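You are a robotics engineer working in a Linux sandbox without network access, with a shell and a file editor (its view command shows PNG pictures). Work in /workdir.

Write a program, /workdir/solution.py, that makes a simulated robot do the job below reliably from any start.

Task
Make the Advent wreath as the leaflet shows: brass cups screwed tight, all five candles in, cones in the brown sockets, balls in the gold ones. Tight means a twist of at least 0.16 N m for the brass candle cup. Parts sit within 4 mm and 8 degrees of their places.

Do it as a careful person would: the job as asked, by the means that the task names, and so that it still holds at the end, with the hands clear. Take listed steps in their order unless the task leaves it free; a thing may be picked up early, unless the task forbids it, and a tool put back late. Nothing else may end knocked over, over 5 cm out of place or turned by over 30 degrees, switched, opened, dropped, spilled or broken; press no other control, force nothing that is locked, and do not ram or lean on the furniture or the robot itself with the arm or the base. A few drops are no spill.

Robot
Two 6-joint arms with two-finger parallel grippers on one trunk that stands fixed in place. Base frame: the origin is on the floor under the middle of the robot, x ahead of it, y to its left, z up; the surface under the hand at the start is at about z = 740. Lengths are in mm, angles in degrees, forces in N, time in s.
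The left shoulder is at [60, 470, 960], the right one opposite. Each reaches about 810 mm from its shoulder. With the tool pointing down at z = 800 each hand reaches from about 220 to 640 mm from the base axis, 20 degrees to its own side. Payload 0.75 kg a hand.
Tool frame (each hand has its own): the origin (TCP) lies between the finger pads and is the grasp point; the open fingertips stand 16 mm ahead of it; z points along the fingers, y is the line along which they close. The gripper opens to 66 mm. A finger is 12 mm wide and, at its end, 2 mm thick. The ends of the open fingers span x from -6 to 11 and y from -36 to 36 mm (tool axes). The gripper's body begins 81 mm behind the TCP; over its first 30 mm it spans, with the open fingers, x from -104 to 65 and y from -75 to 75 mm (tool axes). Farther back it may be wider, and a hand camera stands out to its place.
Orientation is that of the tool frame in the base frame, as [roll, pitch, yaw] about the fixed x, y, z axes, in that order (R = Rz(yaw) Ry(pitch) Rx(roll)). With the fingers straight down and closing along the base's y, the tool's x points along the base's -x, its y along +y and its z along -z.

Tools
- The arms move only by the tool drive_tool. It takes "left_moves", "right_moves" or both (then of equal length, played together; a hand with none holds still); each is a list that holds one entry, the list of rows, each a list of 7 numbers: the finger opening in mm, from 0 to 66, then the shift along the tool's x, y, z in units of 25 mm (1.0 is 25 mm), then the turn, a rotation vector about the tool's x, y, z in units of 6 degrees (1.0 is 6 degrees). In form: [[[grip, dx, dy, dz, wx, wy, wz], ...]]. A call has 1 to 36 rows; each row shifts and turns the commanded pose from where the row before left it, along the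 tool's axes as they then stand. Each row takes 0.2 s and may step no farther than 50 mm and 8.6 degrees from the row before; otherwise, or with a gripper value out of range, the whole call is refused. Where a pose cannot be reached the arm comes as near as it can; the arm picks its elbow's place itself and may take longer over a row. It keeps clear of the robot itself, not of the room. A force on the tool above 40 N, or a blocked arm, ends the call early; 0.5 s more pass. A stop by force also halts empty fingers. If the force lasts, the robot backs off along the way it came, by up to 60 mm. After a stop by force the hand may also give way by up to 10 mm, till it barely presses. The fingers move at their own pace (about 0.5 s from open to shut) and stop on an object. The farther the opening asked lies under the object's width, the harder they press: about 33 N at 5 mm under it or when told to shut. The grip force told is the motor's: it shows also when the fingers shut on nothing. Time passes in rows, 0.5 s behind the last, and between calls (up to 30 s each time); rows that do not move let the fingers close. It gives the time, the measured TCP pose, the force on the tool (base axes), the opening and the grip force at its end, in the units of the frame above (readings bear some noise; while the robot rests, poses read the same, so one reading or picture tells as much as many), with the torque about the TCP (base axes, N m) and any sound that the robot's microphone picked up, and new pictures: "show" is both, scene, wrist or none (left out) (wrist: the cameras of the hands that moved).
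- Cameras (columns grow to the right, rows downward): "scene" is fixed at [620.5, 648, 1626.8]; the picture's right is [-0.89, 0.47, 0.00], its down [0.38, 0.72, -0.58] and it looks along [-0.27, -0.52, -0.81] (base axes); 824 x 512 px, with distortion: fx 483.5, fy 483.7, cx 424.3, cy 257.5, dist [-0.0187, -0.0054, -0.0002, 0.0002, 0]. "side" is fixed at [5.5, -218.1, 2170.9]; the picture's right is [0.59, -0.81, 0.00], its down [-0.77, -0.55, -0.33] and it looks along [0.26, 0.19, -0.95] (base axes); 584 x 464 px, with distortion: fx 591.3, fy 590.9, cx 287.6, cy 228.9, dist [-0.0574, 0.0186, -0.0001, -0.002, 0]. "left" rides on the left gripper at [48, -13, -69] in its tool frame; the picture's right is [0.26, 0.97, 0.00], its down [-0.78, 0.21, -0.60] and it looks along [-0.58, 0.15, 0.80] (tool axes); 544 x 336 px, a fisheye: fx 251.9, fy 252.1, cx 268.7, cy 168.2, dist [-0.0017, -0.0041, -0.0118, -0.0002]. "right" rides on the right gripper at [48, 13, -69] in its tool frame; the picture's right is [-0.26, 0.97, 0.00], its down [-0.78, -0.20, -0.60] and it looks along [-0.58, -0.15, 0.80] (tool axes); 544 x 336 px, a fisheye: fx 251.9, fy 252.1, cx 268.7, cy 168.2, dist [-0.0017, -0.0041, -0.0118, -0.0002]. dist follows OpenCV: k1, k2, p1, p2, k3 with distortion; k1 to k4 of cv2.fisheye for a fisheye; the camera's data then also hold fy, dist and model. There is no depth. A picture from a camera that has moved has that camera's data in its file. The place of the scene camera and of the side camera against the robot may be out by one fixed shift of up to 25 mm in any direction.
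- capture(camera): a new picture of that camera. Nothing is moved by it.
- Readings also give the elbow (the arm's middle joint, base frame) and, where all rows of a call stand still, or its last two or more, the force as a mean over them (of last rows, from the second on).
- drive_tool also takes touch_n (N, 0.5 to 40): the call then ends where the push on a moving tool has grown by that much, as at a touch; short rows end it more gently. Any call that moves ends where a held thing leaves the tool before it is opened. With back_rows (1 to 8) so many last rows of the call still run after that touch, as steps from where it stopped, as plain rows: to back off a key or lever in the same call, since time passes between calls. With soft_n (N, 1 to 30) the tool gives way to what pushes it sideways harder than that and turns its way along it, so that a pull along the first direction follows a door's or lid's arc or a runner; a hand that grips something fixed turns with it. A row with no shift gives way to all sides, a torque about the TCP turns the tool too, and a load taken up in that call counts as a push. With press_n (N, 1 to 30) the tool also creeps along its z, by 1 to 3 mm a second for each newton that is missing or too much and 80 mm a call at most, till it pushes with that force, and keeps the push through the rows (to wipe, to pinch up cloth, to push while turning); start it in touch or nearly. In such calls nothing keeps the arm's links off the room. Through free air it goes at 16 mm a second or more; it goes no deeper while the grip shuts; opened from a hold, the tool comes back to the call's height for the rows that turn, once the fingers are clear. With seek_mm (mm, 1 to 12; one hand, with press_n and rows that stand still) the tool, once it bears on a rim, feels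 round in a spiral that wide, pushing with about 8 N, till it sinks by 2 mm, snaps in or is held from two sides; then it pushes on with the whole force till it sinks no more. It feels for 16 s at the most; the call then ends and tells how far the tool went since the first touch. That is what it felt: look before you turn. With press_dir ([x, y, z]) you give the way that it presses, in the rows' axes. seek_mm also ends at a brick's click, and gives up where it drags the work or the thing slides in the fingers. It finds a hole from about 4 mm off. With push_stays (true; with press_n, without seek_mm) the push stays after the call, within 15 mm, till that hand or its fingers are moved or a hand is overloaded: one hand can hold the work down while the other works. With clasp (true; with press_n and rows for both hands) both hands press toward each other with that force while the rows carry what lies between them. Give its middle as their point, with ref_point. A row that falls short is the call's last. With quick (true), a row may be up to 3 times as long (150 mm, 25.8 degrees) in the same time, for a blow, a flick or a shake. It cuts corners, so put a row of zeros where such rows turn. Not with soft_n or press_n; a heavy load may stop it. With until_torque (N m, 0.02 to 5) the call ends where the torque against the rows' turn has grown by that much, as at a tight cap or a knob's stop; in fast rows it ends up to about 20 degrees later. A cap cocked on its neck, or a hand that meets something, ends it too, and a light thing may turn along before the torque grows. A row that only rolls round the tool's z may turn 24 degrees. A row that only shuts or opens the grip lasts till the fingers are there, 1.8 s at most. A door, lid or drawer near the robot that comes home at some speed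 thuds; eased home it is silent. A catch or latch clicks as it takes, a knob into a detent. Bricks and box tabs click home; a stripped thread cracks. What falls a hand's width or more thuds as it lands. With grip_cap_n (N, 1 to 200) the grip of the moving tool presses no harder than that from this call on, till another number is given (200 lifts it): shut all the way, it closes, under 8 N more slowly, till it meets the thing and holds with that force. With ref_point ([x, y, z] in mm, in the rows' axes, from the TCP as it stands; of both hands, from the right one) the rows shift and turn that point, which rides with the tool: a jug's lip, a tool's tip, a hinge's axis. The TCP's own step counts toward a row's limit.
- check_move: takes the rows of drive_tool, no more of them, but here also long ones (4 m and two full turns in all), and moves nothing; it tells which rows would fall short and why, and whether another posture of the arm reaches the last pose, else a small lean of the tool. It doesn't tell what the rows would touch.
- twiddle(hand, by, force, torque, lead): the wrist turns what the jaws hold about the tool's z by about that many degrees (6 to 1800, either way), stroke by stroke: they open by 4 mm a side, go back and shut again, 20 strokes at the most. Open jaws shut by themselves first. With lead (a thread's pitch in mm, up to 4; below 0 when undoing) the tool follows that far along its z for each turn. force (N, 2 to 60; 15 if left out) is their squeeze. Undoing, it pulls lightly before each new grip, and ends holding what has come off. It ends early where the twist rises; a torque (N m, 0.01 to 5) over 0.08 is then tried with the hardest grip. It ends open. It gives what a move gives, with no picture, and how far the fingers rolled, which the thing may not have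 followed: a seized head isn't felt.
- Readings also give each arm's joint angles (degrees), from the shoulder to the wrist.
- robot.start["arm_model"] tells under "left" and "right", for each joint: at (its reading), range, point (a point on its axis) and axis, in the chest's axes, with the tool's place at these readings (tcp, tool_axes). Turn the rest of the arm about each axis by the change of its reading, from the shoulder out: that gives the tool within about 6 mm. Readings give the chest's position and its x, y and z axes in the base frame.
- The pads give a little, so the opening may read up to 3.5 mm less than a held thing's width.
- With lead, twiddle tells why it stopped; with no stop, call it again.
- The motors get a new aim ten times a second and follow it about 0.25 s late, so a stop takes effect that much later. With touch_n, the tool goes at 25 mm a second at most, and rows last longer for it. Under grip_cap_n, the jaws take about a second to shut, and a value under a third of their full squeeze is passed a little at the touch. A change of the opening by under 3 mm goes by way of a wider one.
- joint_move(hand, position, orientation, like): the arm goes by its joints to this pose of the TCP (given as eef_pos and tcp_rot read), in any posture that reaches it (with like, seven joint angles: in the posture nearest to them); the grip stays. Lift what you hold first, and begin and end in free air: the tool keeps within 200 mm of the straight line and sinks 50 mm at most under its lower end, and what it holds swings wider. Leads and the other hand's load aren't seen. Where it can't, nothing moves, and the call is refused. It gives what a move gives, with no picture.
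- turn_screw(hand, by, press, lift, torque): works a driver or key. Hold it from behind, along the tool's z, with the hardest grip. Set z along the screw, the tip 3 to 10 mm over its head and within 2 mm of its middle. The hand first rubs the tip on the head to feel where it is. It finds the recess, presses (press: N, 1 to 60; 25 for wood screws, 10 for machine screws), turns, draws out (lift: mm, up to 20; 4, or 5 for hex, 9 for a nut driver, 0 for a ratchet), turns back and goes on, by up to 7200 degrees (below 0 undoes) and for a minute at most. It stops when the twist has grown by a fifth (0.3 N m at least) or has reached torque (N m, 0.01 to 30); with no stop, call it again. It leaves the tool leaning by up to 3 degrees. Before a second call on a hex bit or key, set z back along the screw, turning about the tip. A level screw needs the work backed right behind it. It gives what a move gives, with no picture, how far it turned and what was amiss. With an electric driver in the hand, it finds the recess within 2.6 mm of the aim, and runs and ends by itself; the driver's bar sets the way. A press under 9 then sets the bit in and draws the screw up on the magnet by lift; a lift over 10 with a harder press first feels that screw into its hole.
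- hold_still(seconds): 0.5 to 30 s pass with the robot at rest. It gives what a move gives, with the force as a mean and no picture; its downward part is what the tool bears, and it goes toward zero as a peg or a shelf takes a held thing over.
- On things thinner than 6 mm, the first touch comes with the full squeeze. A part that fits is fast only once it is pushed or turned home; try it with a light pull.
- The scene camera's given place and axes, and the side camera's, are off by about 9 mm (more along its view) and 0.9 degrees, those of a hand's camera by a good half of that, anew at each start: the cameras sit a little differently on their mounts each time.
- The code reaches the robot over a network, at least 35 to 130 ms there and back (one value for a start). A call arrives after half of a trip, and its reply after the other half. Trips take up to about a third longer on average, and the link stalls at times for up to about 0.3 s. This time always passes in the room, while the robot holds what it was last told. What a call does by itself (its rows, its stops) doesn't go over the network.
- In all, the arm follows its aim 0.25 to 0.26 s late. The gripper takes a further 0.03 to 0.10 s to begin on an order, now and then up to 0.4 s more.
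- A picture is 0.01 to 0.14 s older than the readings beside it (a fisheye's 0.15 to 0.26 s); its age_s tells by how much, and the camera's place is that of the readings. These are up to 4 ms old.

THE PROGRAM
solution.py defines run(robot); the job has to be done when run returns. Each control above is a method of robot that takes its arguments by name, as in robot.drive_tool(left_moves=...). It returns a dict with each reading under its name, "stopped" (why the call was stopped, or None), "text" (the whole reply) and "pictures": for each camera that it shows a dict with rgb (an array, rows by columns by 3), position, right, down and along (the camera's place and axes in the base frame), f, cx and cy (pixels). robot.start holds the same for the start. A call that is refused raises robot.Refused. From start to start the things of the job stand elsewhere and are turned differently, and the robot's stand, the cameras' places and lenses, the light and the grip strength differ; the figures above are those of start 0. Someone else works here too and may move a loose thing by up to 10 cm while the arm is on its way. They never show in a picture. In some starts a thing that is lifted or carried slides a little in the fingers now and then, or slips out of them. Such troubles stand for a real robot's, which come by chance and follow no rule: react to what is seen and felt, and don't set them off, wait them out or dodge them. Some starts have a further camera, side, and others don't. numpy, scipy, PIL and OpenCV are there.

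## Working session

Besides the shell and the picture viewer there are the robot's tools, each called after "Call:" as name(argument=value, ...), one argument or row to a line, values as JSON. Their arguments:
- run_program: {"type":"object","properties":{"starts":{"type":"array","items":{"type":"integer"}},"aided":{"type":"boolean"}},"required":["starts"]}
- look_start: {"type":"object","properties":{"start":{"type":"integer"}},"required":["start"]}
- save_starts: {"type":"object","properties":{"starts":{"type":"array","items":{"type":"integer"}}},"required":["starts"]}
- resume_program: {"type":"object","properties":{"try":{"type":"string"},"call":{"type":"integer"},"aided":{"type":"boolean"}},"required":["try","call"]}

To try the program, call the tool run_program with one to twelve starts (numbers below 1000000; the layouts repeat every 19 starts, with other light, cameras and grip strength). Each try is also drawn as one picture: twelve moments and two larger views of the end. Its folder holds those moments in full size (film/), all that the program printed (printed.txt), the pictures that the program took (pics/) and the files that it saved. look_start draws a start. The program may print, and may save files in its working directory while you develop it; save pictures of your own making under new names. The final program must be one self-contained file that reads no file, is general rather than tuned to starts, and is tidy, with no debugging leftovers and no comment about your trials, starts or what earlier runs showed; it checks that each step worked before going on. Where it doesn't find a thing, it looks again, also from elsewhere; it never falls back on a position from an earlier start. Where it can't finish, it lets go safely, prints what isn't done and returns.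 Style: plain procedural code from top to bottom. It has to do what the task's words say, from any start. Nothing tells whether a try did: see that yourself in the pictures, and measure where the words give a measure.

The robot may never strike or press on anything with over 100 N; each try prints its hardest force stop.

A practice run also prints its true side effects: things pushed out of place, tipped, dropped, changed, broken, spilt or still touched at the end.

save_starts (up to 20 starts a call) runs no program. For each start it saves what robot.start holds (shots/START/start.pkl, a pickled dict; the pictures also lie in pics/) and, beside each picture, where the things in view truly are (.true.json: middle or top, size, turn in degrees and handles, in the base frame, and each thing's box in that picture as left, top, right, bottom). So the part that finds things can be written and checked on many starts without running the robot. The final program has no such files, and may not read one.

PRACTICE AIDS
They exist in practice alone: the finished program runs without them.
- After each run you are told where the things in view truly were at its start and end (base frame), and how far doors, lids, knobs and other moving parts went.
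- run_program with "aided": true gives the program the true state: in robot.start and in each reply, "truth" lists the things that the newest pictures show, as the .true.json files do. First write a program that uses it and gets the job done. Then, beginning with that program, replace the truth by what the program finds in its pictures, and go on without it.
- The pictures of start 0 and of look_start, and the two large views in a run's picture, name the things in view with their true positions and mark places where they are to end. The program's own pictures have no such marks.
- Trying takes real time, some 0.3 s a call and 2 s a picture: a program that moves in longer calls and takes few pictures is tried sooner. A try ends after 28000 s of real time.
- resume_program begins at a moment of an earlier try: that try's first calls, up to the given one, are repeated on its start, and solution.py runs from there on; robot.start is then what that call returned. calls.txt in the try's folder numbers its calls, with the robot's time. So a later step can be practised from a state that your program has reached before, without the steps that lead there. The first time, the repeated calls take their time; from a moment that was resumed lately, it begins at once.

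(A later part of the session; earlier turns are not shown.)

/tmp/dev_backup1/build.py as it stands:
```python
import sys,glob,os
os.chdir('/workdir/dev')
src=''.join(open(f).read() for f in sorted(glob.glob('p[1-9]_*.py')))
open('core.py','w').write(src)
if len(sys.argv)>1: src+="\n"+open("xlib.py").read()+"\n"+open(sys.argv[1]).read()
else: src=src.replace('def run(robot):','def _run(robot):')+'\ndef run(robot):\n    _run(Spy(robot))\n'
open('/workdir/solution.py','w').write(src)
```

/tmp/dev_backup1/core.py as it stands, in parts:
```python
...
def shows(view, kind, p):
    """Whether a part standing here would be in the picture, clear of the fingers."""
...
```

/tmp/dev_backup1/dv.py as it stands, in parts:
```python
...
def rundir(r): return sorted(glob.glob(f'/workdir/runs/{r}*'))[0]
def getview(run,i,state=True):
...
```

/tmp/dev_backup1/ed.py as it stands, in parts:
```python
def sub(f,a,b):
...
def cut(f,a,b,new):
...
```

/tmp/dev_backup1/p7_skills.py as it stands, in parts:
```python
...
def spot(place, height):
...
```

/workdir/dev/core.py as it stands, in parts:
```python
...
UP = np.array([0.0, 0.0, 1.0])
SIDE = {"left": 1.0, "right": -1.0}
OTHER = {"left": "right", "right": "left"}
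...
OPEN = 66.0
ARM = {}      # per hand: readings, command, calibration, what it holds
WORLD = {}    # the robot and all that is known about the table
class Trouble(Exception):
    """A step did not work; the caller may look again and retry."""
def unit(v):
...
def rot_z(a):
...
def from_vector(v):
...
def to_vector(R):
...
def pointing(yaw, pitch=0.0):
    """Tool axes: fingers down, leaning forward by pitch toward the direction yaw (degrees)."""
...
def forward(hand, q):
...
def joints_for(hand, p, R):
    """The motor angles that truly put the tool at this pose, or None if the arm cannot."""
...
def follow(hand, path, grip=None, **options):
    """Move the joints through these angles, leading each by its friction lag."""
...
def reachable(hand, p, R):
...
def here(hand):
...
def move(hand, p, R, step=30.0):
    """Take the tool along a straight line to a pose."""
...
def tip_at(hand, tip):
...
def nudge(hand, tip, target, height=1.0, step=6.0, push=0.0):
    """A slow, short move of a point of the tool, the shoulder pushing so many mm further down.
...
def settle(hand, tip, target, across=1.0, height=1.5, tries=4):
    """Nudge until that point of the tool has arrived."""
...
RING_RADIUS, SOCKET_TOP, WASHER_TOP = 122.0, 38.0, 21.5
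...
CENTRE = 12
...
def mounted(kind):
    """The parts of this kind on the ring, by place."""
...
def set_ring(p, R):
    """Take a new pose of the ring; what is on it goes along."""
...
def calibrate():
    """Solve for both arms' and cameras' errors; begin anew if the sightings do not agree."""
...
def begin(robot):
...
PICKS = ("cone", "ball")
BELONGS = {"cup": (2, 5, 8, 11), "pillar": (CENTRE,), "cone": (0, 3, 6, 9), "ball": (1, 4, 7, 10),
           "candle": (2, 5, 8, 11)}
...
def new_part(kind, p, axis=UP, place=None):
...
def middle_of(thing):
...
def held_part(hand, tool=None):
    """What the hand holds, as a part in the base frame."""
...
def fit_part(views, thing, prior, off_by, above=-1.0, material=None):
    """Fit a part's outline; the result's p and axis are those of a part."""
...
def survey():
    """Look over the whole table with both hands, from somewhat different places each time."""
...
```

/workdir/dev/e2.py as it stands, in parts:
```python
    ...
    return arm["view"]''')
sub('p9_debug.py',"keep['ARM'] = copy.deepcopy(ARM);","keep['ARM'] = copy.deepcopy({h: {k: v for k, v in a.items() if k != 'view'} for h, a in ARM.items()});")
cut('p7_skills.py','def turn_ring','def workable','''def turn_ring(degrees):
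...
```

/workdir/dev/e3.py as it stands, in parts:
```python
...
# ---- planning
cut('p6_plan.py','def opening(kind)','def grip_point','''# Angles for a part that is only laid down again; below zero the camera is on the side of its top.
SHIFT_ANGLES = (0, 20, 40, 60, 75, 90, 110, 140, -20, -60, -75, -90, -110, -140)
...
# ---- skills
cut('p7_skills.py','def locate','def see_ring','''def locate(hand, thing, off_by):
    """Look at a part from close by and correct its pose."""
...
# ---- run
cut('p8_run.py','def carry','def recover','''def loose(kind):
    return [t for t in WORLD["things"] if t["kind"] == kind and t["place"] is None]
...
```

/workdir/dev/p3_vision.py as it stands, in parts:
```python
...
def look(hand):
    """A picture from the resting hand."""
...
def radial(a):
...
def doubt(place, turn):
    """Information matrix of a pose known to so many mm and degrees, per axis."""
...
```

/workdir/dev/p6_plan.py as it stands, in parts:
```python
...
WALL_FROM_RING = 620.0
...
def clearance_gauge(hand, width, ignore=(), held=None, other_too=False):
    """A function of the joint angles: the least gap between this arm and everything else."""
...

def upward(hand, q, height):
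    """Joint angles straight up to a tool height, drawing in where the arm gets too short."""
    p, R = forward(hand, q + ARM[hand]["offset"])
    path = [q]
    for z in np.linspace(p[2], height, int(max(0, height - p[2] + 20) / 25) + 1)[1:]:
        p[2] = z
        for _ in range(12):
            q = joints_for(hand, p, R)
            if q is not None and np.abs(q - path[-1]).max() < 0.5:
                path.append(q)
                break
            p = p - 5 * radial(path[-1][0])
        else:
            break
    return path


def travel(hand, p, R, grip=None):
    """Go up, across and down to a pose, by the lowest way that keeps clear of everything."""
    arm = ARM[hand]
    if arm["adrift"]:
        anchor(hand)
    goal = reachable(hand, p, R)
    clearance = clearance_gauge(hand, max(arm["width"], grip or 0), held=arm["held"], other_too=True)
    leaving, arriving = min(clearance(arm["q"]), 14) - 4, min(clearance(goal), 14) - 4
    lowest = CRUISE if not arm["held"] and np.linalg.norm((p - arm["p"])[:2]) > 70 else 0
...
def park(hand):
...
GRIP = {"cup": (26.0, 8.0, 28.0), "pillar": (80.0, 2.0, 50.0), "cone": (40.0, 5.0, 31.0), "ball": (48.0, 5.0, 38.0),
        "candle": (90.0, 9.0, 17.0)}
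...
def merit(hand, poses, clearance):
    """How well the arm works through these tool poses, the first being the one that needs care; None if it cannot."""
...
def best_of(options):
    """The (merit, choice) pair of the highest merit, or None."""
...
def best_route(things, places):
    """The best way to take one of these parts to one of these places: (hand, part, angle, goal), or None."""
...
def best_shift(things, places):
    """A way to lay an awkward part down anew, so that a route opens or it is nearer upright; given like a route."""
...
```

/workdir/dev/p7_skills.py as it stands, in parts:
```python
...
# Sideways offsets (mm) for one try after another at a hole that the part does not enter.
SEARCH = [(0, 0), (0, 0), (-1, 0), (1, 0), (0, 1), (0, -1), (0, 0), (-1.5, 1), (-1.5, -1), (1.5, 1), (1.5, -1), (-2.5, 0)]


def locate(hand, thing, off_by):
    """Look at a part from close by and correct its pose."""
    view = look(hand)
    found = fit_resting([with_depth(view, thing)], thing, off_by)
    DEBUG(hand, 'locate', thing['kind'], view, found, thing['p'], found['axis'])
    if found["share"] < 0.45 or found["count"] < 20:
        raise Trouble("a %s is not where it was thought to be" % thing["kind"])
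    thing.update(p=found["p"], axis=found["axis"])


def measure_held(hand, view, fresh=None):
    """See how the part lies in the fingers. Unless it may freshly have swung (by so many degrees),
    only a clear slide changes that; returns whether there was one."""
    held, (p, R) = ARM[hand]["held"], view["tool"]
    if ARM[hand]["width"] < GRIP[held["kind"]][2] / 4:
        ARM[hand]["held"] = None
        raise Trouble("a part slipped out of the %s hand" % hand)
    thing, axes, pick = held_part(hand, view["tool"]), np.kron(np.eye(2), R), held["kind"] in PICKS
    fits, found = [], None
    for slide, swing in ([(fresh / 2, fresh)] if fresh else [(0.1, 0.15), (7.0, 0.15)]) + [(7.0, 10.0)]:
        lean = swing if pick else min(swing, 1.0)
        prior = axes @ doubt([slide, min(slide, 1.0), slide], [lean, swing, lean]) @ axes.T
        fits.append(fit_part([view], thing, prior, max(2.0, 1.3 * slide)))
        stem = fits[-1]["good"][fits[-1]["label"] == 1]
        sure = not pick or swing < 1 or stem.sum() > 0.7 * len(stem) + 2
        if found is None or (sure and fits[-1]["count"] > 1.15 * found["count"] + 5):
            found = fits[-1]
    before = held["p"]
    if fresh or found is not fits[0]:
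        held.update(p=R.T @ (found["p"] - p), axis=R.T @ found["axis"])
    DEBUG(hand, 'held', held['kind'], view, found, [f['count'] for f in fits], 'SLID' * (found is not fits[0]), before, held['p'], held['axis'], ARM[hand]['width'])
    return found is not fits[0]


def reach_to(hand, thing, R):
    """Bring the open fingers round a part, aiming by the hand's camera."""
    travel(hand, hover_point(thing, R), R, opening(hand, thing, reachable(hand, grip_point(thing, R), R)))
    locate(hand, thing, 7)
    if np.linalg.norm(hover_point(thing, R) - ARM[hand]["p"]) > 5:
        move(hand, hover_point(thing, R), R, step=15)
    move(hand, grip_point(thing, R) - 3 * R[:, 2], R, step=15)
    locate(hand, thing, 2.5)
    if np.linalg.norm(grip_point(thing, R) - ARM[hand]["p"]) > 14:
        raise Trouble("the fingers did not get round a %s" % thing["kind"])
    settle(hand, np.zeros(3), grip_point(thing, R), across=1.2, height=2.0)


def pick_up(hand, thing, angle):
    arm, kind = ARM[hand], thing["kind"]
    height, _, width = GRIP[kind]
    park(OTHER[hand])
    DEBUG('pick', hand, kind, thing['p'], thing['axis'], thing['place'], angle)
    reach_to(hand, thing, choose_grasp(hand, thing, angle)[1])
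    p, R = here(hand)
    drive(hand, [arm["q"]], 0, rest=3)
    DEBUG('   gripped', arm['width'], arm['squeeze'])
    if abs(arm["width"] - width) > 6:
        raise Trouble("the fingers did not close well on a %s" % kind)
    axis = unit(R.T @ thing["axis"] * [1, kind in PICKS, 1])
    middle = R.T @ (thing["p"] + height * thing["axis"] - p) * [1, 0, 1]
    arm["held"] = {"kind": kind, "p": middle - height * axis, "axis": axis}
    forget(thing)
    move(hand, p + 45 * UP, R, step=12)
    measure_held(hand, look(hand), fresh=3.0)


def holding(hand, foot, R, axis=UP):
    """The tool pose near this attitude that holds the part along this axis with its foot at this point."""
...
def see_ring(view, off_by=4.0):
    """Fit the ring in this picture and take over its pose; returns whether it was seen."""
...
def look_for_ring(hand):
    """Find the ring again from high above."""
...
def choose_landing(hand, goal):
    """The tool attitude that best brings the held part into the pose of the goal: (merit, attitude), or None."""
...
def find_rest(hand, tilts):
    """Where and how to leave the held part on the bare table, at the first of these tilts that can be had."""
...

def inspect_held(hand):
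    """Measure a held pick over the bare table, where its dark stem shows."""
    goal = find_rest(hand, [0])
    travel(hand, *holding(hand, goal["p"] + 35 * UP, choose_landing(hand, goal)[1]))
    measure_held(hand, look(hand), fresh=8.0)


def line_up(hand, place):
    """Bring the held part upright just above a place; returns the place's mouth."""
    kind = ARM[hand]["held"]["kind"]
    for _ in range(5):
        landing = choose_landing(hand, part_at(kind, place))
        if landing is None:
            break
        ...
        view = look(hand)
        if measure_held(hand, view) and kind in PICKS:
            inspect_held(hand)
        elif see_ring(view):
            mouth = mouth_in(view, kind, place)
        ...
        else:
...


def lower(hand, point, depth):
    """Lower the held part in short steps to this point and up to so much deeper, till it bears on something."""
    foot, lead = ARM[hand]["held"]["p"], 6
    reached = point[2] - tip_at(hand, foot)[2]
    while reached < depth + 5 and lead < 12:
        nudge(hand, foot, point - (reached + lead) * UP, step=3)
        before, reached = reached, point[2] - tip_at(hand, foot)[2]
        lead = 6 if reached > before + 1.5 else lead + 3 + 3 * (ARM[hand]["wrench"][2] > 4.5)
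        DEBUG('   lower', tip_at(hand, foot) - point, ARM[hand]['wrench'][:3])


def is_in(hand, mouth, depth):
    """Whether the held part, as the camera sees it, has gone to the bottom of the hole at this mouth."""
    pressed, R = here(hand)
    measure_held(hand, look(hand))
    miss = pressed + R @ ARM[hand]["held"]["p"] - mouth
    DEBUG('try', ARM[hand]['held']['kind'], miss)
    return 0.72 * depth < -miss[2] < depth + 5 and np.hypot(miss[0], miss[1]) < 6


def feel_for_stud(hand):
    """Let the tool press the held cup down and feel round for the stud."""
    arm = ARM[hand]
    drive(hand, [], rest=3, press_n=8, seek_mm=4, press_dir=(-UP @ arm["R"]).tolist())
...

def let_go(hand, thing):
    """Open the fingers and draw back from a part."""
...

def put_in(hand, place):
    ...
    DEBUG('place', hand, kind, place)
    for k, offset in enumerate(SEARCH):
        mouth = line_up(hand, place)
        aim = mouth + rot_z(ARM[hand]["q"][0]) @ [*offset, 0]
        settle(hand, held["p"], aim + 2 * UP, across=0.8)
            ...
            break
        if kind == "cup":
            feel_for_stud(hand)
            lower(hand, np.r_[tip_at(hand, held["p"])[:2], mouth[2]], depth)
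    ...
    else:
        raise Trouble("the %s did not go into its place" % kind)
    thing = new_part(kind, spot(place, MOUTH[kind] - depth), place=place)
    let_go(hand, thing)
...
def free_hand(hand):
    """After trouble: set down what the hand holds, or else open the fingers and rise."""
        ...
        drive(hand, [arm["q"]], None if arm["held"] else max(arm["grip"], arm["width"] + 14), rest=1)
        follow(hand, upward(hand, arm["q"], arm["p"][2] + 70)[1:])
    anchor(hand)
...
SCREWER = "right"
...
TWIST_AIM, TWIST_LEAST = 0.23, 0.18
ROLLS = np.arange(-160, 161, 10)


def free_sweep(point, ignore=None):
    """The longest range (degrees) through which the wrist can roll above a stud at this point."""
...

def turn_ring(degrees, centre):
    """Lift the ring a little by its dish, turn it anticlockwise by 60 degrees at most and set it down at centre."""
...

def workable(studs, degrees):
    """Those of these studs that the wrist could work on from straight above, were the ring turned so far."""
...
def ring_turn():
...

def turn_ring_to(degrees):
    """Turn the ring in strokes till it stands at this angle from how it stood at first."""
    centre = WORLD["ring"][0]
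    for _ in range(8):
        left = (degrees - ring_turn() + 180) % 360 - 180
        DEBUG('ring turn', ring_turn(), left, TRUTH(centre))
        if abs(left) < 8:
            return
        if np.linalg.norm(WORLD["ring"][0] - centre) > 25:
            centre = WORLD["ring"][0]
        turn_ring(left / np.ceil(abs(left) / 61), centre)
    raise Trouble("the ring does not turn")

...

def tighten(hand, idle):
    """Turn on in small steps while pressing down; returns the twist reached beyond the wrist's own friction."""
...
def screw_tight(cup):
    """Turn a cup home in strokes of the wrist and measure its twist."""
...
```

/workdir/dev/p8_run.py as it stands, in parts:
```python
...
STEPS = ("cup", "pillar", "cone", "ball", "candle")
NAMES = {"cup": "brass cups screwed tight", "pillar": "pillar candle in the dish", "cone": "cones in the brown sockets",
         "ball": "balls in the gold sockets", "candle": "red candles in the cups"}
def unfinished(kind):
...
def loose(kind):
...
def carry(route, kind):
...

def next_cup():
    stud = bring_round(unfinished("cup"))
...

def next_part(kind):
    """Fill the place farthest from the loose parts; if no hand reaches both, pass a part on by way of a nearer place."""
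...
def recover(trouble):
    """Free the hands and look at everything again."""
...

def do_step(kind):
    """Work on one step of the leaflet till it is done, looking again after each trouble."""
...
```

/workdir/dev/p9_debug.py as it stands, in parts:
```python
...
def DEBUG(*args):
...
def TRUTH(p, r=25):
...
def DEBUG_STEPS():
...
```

```bash
cd /workdir/dev; cat > e7.py <<'E'
from ed import *
f='p7_skills.py'
cut(f,'SEARCH = ','def locate(','''SEARCH = [(0, 0), (-0.5, 0), (-1, 0), (0.5, 0), (0, 1), (0, -1), (0, 0), (-1.5, 1), (-1.5, -1), (1.5, 1), (1.5, -1),
          (-2.5, 0), (0, 0), (1.5, 0)]


''')
cut(f,'def measure_held(','def reach_to(','''def fit_held(hand, view, slide, swing, turn=0.0):
    """Fit the held part, which may have slid (mm) and swung (degrees) between the pads, beginning with a turn."""
    thing, R = held_part(hand, view["tool"]), view["tool"][1]
    kind, axes = thing["kind"], np.kron(np.eye(2), R)
    if ARM[hand]["width"] < GRIP[kind][2] / 4:
        ARM[hand]["held"] = None
        raise Trouble("a part slipped out of the %s hand" % hand)
    axis = from_vector(np.radians(turn) * R[:, 1]) @ thing["axis"]
    lean = swing if kind in PICKS else min(swing, 1.0)
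    found = fit_part([view], new_part(kind, thing["p"] + GRIP[kind][0] * (thing["axis"] - axis), axis),
                     axes @ doubt([slide, min(slide, 1.0), slide], [lean, swing, lean]) @ axes.T,
                     max(2.0, 1.3 * slide), material="rose" if kind == "candle" else None)
    stem = found["good"][found["label"] == 1]
    found["whole"] = kind not in PICKS or stem.sum() > 0.7 * len(stem) + 2
    return found


def clearly_better(found, than):
    return found["count"] > 1.15 * than["count"] + 5


def take_held(hand, view, found):
    p, R = view["tool"]
    ARM[hand]["held"].update(p=R.T @ (found["p"] - p), axis=R.T @ found["axis"])


def measure_held(hand, view):
    """See how the part lies in the fingers; returns whether all of it, with its stem, was made out."""
    fits = [fit_held(hand, view, 1.5, 3.0), fit_held(hand, view, 7.0, 10.0)]
    if ARM[hand]["held"]["kind"] in PICKS and not fits[0]["whole"]:
        fits += [fit_held(hand, view, 3.0, 8.0, turn) for turn in (-12, 12, -24, 24, -36, 36)]
    other = max(fits, key=lambda f: (f["whole"], f["count"]))
    found = other if other["whole"] > fits[0]["whole"] or clearly_better(other, fits[0]) else fits[0]
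    before = ARM[hand]["held"]["p"]
    take_held(hand, view, found)
    held = ARM[hand]['held']; DEBUG(hand, 'held', held['kind'], view, found, [f['count'] * (1 if f['whole'] else -1) for f in fits], 'SLID' * (found is not fits[0]), before, held['p'], held['axis'], ARM[hand]['width'])
    return found["whole"]


def watch_held(hand, view):
    """Over the ring, where a pick's stem hardly shows: follow a slide of the held part; returns whether it has moved."""
    kind = ARM[hand]["held"]["kind"]
    if kind == "candle":
        return not measure_held(hand, view)
    still, slid, swung = (fit_held(hand, view, *freedom) for freedom in ((0.1, 0.15), (7.0, 0.15), (7.0, 10.0)))
    found = swung if kind not in PICKS and clearly_better(swung, slid) else slid
    before = ARM[hand]["held"]["p"]
    if clearly_better(found, still):
        take_held(hand, view, found)
    held = ARM[hand]['held']; DEBUG(hand, 'held', held['kind'], view, found if clearly_better(found, still) else still, [f['count'] for f in (still, slid, swung)], 'SLID' * clearly_better(found, still), before, held['p'], held['axis'], ARM[hand]['width'])
    return clearly_better(found, still) or (swung["whole"] and clearly_better(swung, still))


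''')
sub(f,'''    move(hand, p + 45 * UP, R, step=12)
    measure_held(hand, look(hand), fresh=3.0)
''','''    rise(hand, 45, step=12)
    if kind != "candle" and not measure_held(hand, look(hand)):
        inspect_held(hand)
''')
cut(f,'def inspect_held(','def line_up(','''def inspect_held(hand):
    """Measure a held pick over the bare table, where its dark stem shows."""
    for _ in range(2):
        goal = find_rest(hand, [0, 70])
        travel(hand, *holding(hand, goal["p"] + 35 * UP, choose_landing(hand, goal)[1], goal["axis"]))
        if measure_held(hand, look(hand)):
            return
    raise Trouble("the stem of the held %s does not show" % goal["kind"])


''')
sub(f,'''    kind = ARM[hand]["held"]["kind"]
    for _ in range(5):''','''    kind, inspected = ARM[hand]["held"]["kind"], False
    for _ in range(5):''')
sub(f,'''        if measure_held(hand, view) and kind in PICKS:
            inspect_held(hand)
''','''        if watch_held(hand, view) and kind in PICKS and not inspected:
            inspect_held(hand)
            inspected = True
''')
sub(f,'''            view = look(hand)
            measure_held(hand, view)
            return mouth_in''','''            view = look(hand)
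            watch_held(hand, view)
            return mouth_in''')
cut(f,'def lower(','def let_go(','''def lower(hand, point, depth):
    """Lower the held part in short steps to this point and up to so much deeper, till it bears on something."""
    foot, push = ARM[hand]["held"]["p"], 2.5
    reached = point[2] - tip_at(hand, foot)[2]
    while reached < depth + 5 and push < 8:
        nudge(hand, foot, point - (reached + 3) * UP, step=4, push=push)
        before, reached = reached, point[2] - tip_at(hand, foot)[2]
        push = 2.5 if reached > before + 1 else push + 3 + 3 * (ARM[hand]["wrench"][2] > 4.5)
        DEBUG('   lower', tip_at(hand, foot) - point, ARM[hand]['wrench'][:3])


def is_in(hand, mouth, depth):
    """Whether the held part has gone to the bottom of the hole at this mouth."""
    pressed, R = here(hand)
    kind = ARM[hand]["held"]["kind"]
    if kind == "cup":
        watch_held(hand, look(hand))
    miss = pressed + R @ ARM[hand]["held"]["p"] - mouth
    DEBUG('try', kind, miss)
    return 0.68 * depth < -miss[2] < depth + 6 and np.hypot(miss[0], miss[1]) < (3.5 if kind == "cup" else 6)


''')
sub(f,'''    for k, offset in enumerate(SEARCH):
        mouth = line_up(hand, place)
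        aim = mouth + rot_z(ARM[hand]["q"][0]) @ [*offset, 0]''','''    for out, across in SEARCH:
        mouth = line_up(hand, place)
        aim = mouth + rot_z(ARM[hand]["q"][0]) @ [out - 0.4, across, 0]''')
cut(f,'''        if kind == "cup":
            feel_for_stud''','''    else:
        raise Trouble("the %s did not go''','''        rise(hand, mouth[2] + 25 - tip_at(hand, held["p"])[2], step=8)
        if kind in PICKS:
            inspect_held(hand)
''')
sub(f,'''    measure_held(hand, look(hand), fresh=3.0)
    move(hand, *holding(hand, goal["p"] + 8''','''    measure_held(hand, look(hand))
    move(hand, *holding(hand, goal["p"] + 8''')
sub(f,'''        follow(hand, upward(hand, arm["q"], arm["p"][2] + 70)[1:])''','''        rise(hand, 70)''')
cut(f,'def turn_ring(','def workable(','''def dish_pose(yaw, pitch, height):
    """The tool's pose with the ends of the open fingers either side of the dish, at this height."""
    R = pointing(yaw, pitch)
    return spot(CENTRE, height + 5.5 * np.sin(np.radians(pitch))) - R @ FINGER_ENDS, R


def turn_ring(degrees):
    """Put the open fingers down between the spokes and turn the ring anticlockwise, by 60 degrees at most."""
    hand, arm = SCREWER, ARM[SCREWER]
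    park(OTHER[hand])
    degrees, clearance = np.clip(degrees, -60, 60), clearance_gauge(hand, OPEN)
    sweep = degrees + SPOKE_PLAY * np.sign(degrees)
    gaps = np.degrees(to_vector(WORLD["ring"][1])[2]) + np.arange(45, 360, 90)
    options = [(merit(hand, [dish_pose(yaw + s * sweep, pitch, 40) for s in (1, 0.5, 0)]
                      + [dish_pose(yaw, pitch, 75)], clearance), yaw, pitch) for yaw in gaps for pitch in range(0, 25, 4)]
    choice = best_of((worth - pitch / 3, (yaw, pitch)) for worth, yaw, pitch in options if worth is not None)
    if choice is None:
        raise Trouble("the ring cannot be reached to turn it")
    yaw, pitch = choice[1]
    travel(hand, *dish_pose(yaw, pitch, 60), OPEN)
    if not see_ring(look(hand)):
        raise Trouble("the ring is not where it was")
    move(hand, *dish_pose(yaw, pitch, 30), step=10)
    see_ring(look(hand), 1.0)
    for height in (26, 19, 12, 6, 1.5):
        p, R = dish_pose(yaw, pitch, height)
        settle(hand, FINGER_ENDS, p + R @ FINGER_ENDS, across=0.9, height=1.0, tries=3)
    DEBUG('dish', yaw, pitch, arm['wrench'], tip_at(hand, FINGER_ENDS) - spot(CENTRE, 0))
    if tip_at(hand, FINGER_ENDS)[2] - (p + R @ FINGER_ENDS)[2] < 3.5:
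        follow(hand, [reachable(hand, *dish_pose(yaw + s * sweep, pitch, 1.0)) for s in np.linspace(0.05, 1, 20)])
        DEBUG('turned', degrees, arm['width'], arm['wrench'], tip_at(hand, FINGER_ENDS) - spot(CENTRE, 0))
        move(hand, *dish_pose(yaw + sweep - 8 * np.sign(degrees), pitch, 2.0))
        set_ring(WORLD["ring"][0], rot_z(np.radians(degrees)) @ WORLD["ring"][1])
    rise(hand, 50, step=10)
    if not see_ring(look(hand), 10):
        look_for_ring(hand)


''')
sub(f,'ROLLS = np.arange(-160, 161, 10)\n','''ROLLS = np.arange(-160, 161, 10)
# The point between the fingers' ends, and how far (degrees) they turn between two spokes before they touch one.
FINGER_ENDS, SPOKE_PLAY = np.array([3.5, 0.0, 16.0]), 18.0
''')
cut(f,'def turn_ring_to(','def tighten(','''def turn_ring_to(degrees):
    """Turn the ring in strokes till it stands at this angle from how it stood at first."""
    for _ in range(8):
        left = (degrees - ring_turn() + 180) % 360 - 180
        DEBUG('ring turn', ring_turn(), left, TRUTH(WORLD['ring'][0]))
        if abs(left) < 8:
            return
        turn_ring(left / np.ceil(abs(left) / 61))
    raise Trouble("the ring does not turn")


''')
f='p6_plan.py'
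cut(f,'def upward(','def travel(','''def upward(hand, q, height, step=25.0):
    """Joint angles straight up to a tool height, drawing in where the arm gets too short."""
    p, R = forward(hand, q + ARM[hand]["offset"])
    path = [q]
    for z in np.linspace(p[2], height, int(max(0, height - p[2]) / step + 0.8) + 1)[1:]:
        p[2] = z
        for _ in range(12):
            q = joints_for(hand, p, R)
            if q is not None and np.abs(q - path[-1]).max() < 0.5:
                path.append(q)
                break
            p = p - 5 * radial(path[-1][0])
        else:
            break
    return path


def rise(hand, by, step=25.0):
    follow(hand, upward(hand, ARM[hand]["q"], ARM[hand]["p"][2] + by, step)[1:])


''')
f='p8_run.py'
cut(f,'def next_cup(','def next_part(','''def astray(things):
    """Those of these parts that lie on or inside the ring."""
    return [t for t in things if np.linalg.norm((middle_of(t) - WORLD["ring"][0])[:2]) < RING_RADIUS + 40]


def bring_round(degrees):
    """Turn the ring, and look again if that may have carried a loose part along."""
    carried = astray([t for kind in STEPS for t in loose(kind)])
    turn_ring_to(degrees)
    if carried:
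        survey()


def next_cup():
    """Screw a cup tight, or bring one to a stud, or turn the ring to bring studs within reach."""
    studs = workable(unfinished("cup"), 0)
    for stud in studs:
        if stud in mounted("cup"):
            return screw_tight(mounted("cup")[stud])
    for cups in (astray(loose("cup")), loose("cup") if studs else []):
        route = best_route(cups, studs) or best_shift(cups, studs or BELONGS["cup"])
        if route:
            return carry(route, "cup")
    if studs:
        raise Trouble("no loose cup is within reach")
    turn = max(range(-180, 181, 15), key=lambda a: (len(workable(unfinished("cup"), a)), -abs(a)))
    if not turn:
        raise Trouble("no stud can be brought within reach")
    bring_round(ring_turn() + turn)


''')
cut(f,'def do_step(',None,'''def next_action(abandoned):
    """Do what comes next by the leaflet; returns False when nothing is left."""
    steps = [kind for kind in STEPS if kind not in abandoned and unfinished(kind)]
    WORLD["step"] = steps[0] if steps else None
    if WORLD["step"] == "cup":
        next_cup()
    elif abs(ring_turn()) > 15 and "turn" not in abandoned and not mounted("pillar"):
        WORLD["step"] = "turn"
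        bring_round(0)
    elif steps:
        next_part(steps[0])
    else:
        return False
    return True


def assemble():
    """Work through the leaflet, looking again after each trouble and once more at the end."""
    troubles, trouble, checked = [], None, False
    for _ in range(150):
        try:
            if trouble:
                recover(trouble)
                trouble = None
            if next_action([step for step in troubles if troubles.count(step) >= 7] + DEBUG_SKIP()):
                checked = False
            elif checked:
                return
            else:
                survey()
                checked = True
        except Trouble as error:
            trouble = error
            troubles.append(WORLD["step"])
            if troubles.count(WORLD["step"]) > 9:
                return


def run(robot):
    begin(robot)
    try:
        calibrate()
        WORLD.update({"ring at first": WORLD["ring"][1], "wall": WORLD["ring"][0][1] - WALL_FROM_RING, "step": None})
        survey()
        assemble()
        for hand in SIDE:
            free_hand(hand)
            park(hand)
    except Trouble as trouble:
        print("Trouble:", trouble)
    DEBUG('END')
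    for kind in STEPS:
        if unfinished(kind):
            print("Not done: %s (%d missing)" % (NAMES[kind], len(unfinished(kind))))
''')
open('p9_debug.py','a').write('''def DEBUG_SKIP():
    return [k for k in STEPS if k not in DEBUG_STEPS()]
''')
E
python3 e7.py; python3 build.py; cat > k6.py <<'E'
from dv import *
core.DEBUG=lambda *a:None
run=sys.argv[1]
L=[l for l in open(rundir(run)+'/debug.txt') if ' held candle' in l][:int(sys.argv[2])]
for l in L:
    i=int(l.split('#')[1].split()[0]); v=getview(run,i); h=v['hand']; ARM[h]['width']=v['width']
    b=ARM[h]['held']['p'].copy()
    if l is L[0]: first=dict(ARM[h]['held']); a=unit(np.array([-np.sin(np.radians(10)),0,-np.cos(np.radians(10))])); first.update(axis=a,p=np.array([0,0,9.])-90*a); print(first)
    ARM[h]['held']=dict(first); measure_held(h,v); print(i,'%.0f'%(held_part(h,v['tool'])['p'][2]-740),b,ARM[h]['held']['p'],ARM[h]['held']['axis'])
E
python3 k6.py 016_start0 10; grep -E "pick (right|left) candle" /workdir/runs/016_start0/debug.txt | head -2
```

```text
unused ['slices', '_time', 'SOUNDS']
{'kind': 'candle', 'p': array([15.63,  0.  , 97.63]), 'axis': array([-0.17,  0.  , -0.98])}
161 52 [10.46 -1.29 99.77] [15.68 -0.11 97.71] [-0.17  0.   -0.99]
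162 89 [10.46 -1.29 99.77] [15.43 -0.32 97.44] [-0.17  0.   -0.99]
163 65 [10.46 -1.29 99.77] [15.94 -0.14 97.42] [-0.18  0.   -0.98]
164 60 [13.8  -0.79 98.73] [18.67 -0.02 96.75] [-0.2   0.   -0.98]
165 90 [13.8  -0.79 98.73] [18.16  0.1  96.97] [-0.2  -0.   -0.98]
166 68 [13.8  -0.79 98.73] [18.7   0.19 96.71] [-0.2  -0.   -0.98]
167 52 [13.8  -0.79 98.73] [13.52 -0.53 83.78] [-0.2   0.01 -0.98]
171 83 [ 8.71  1.46 98.39] [17.59 -1.44 90.18] [-0.14  0.01 -0.99]
172 91 [ 8.71  1.46 98.39] [17.44 -1.02 95.18] [-0.17  0.01 -0.98]
173 66 [ 0.49  3.08 99.69] [15.94 -1.2  97.29] [-0.12  0.01 -0.99]
c851 t1117  pick right candle [ 484.57 -404.07  745.26] [0. 0. 1.] None 10
c902 t1174  pick left candle [308.3 -84.2 775. ] [0. 0. 1.] 8 10
```

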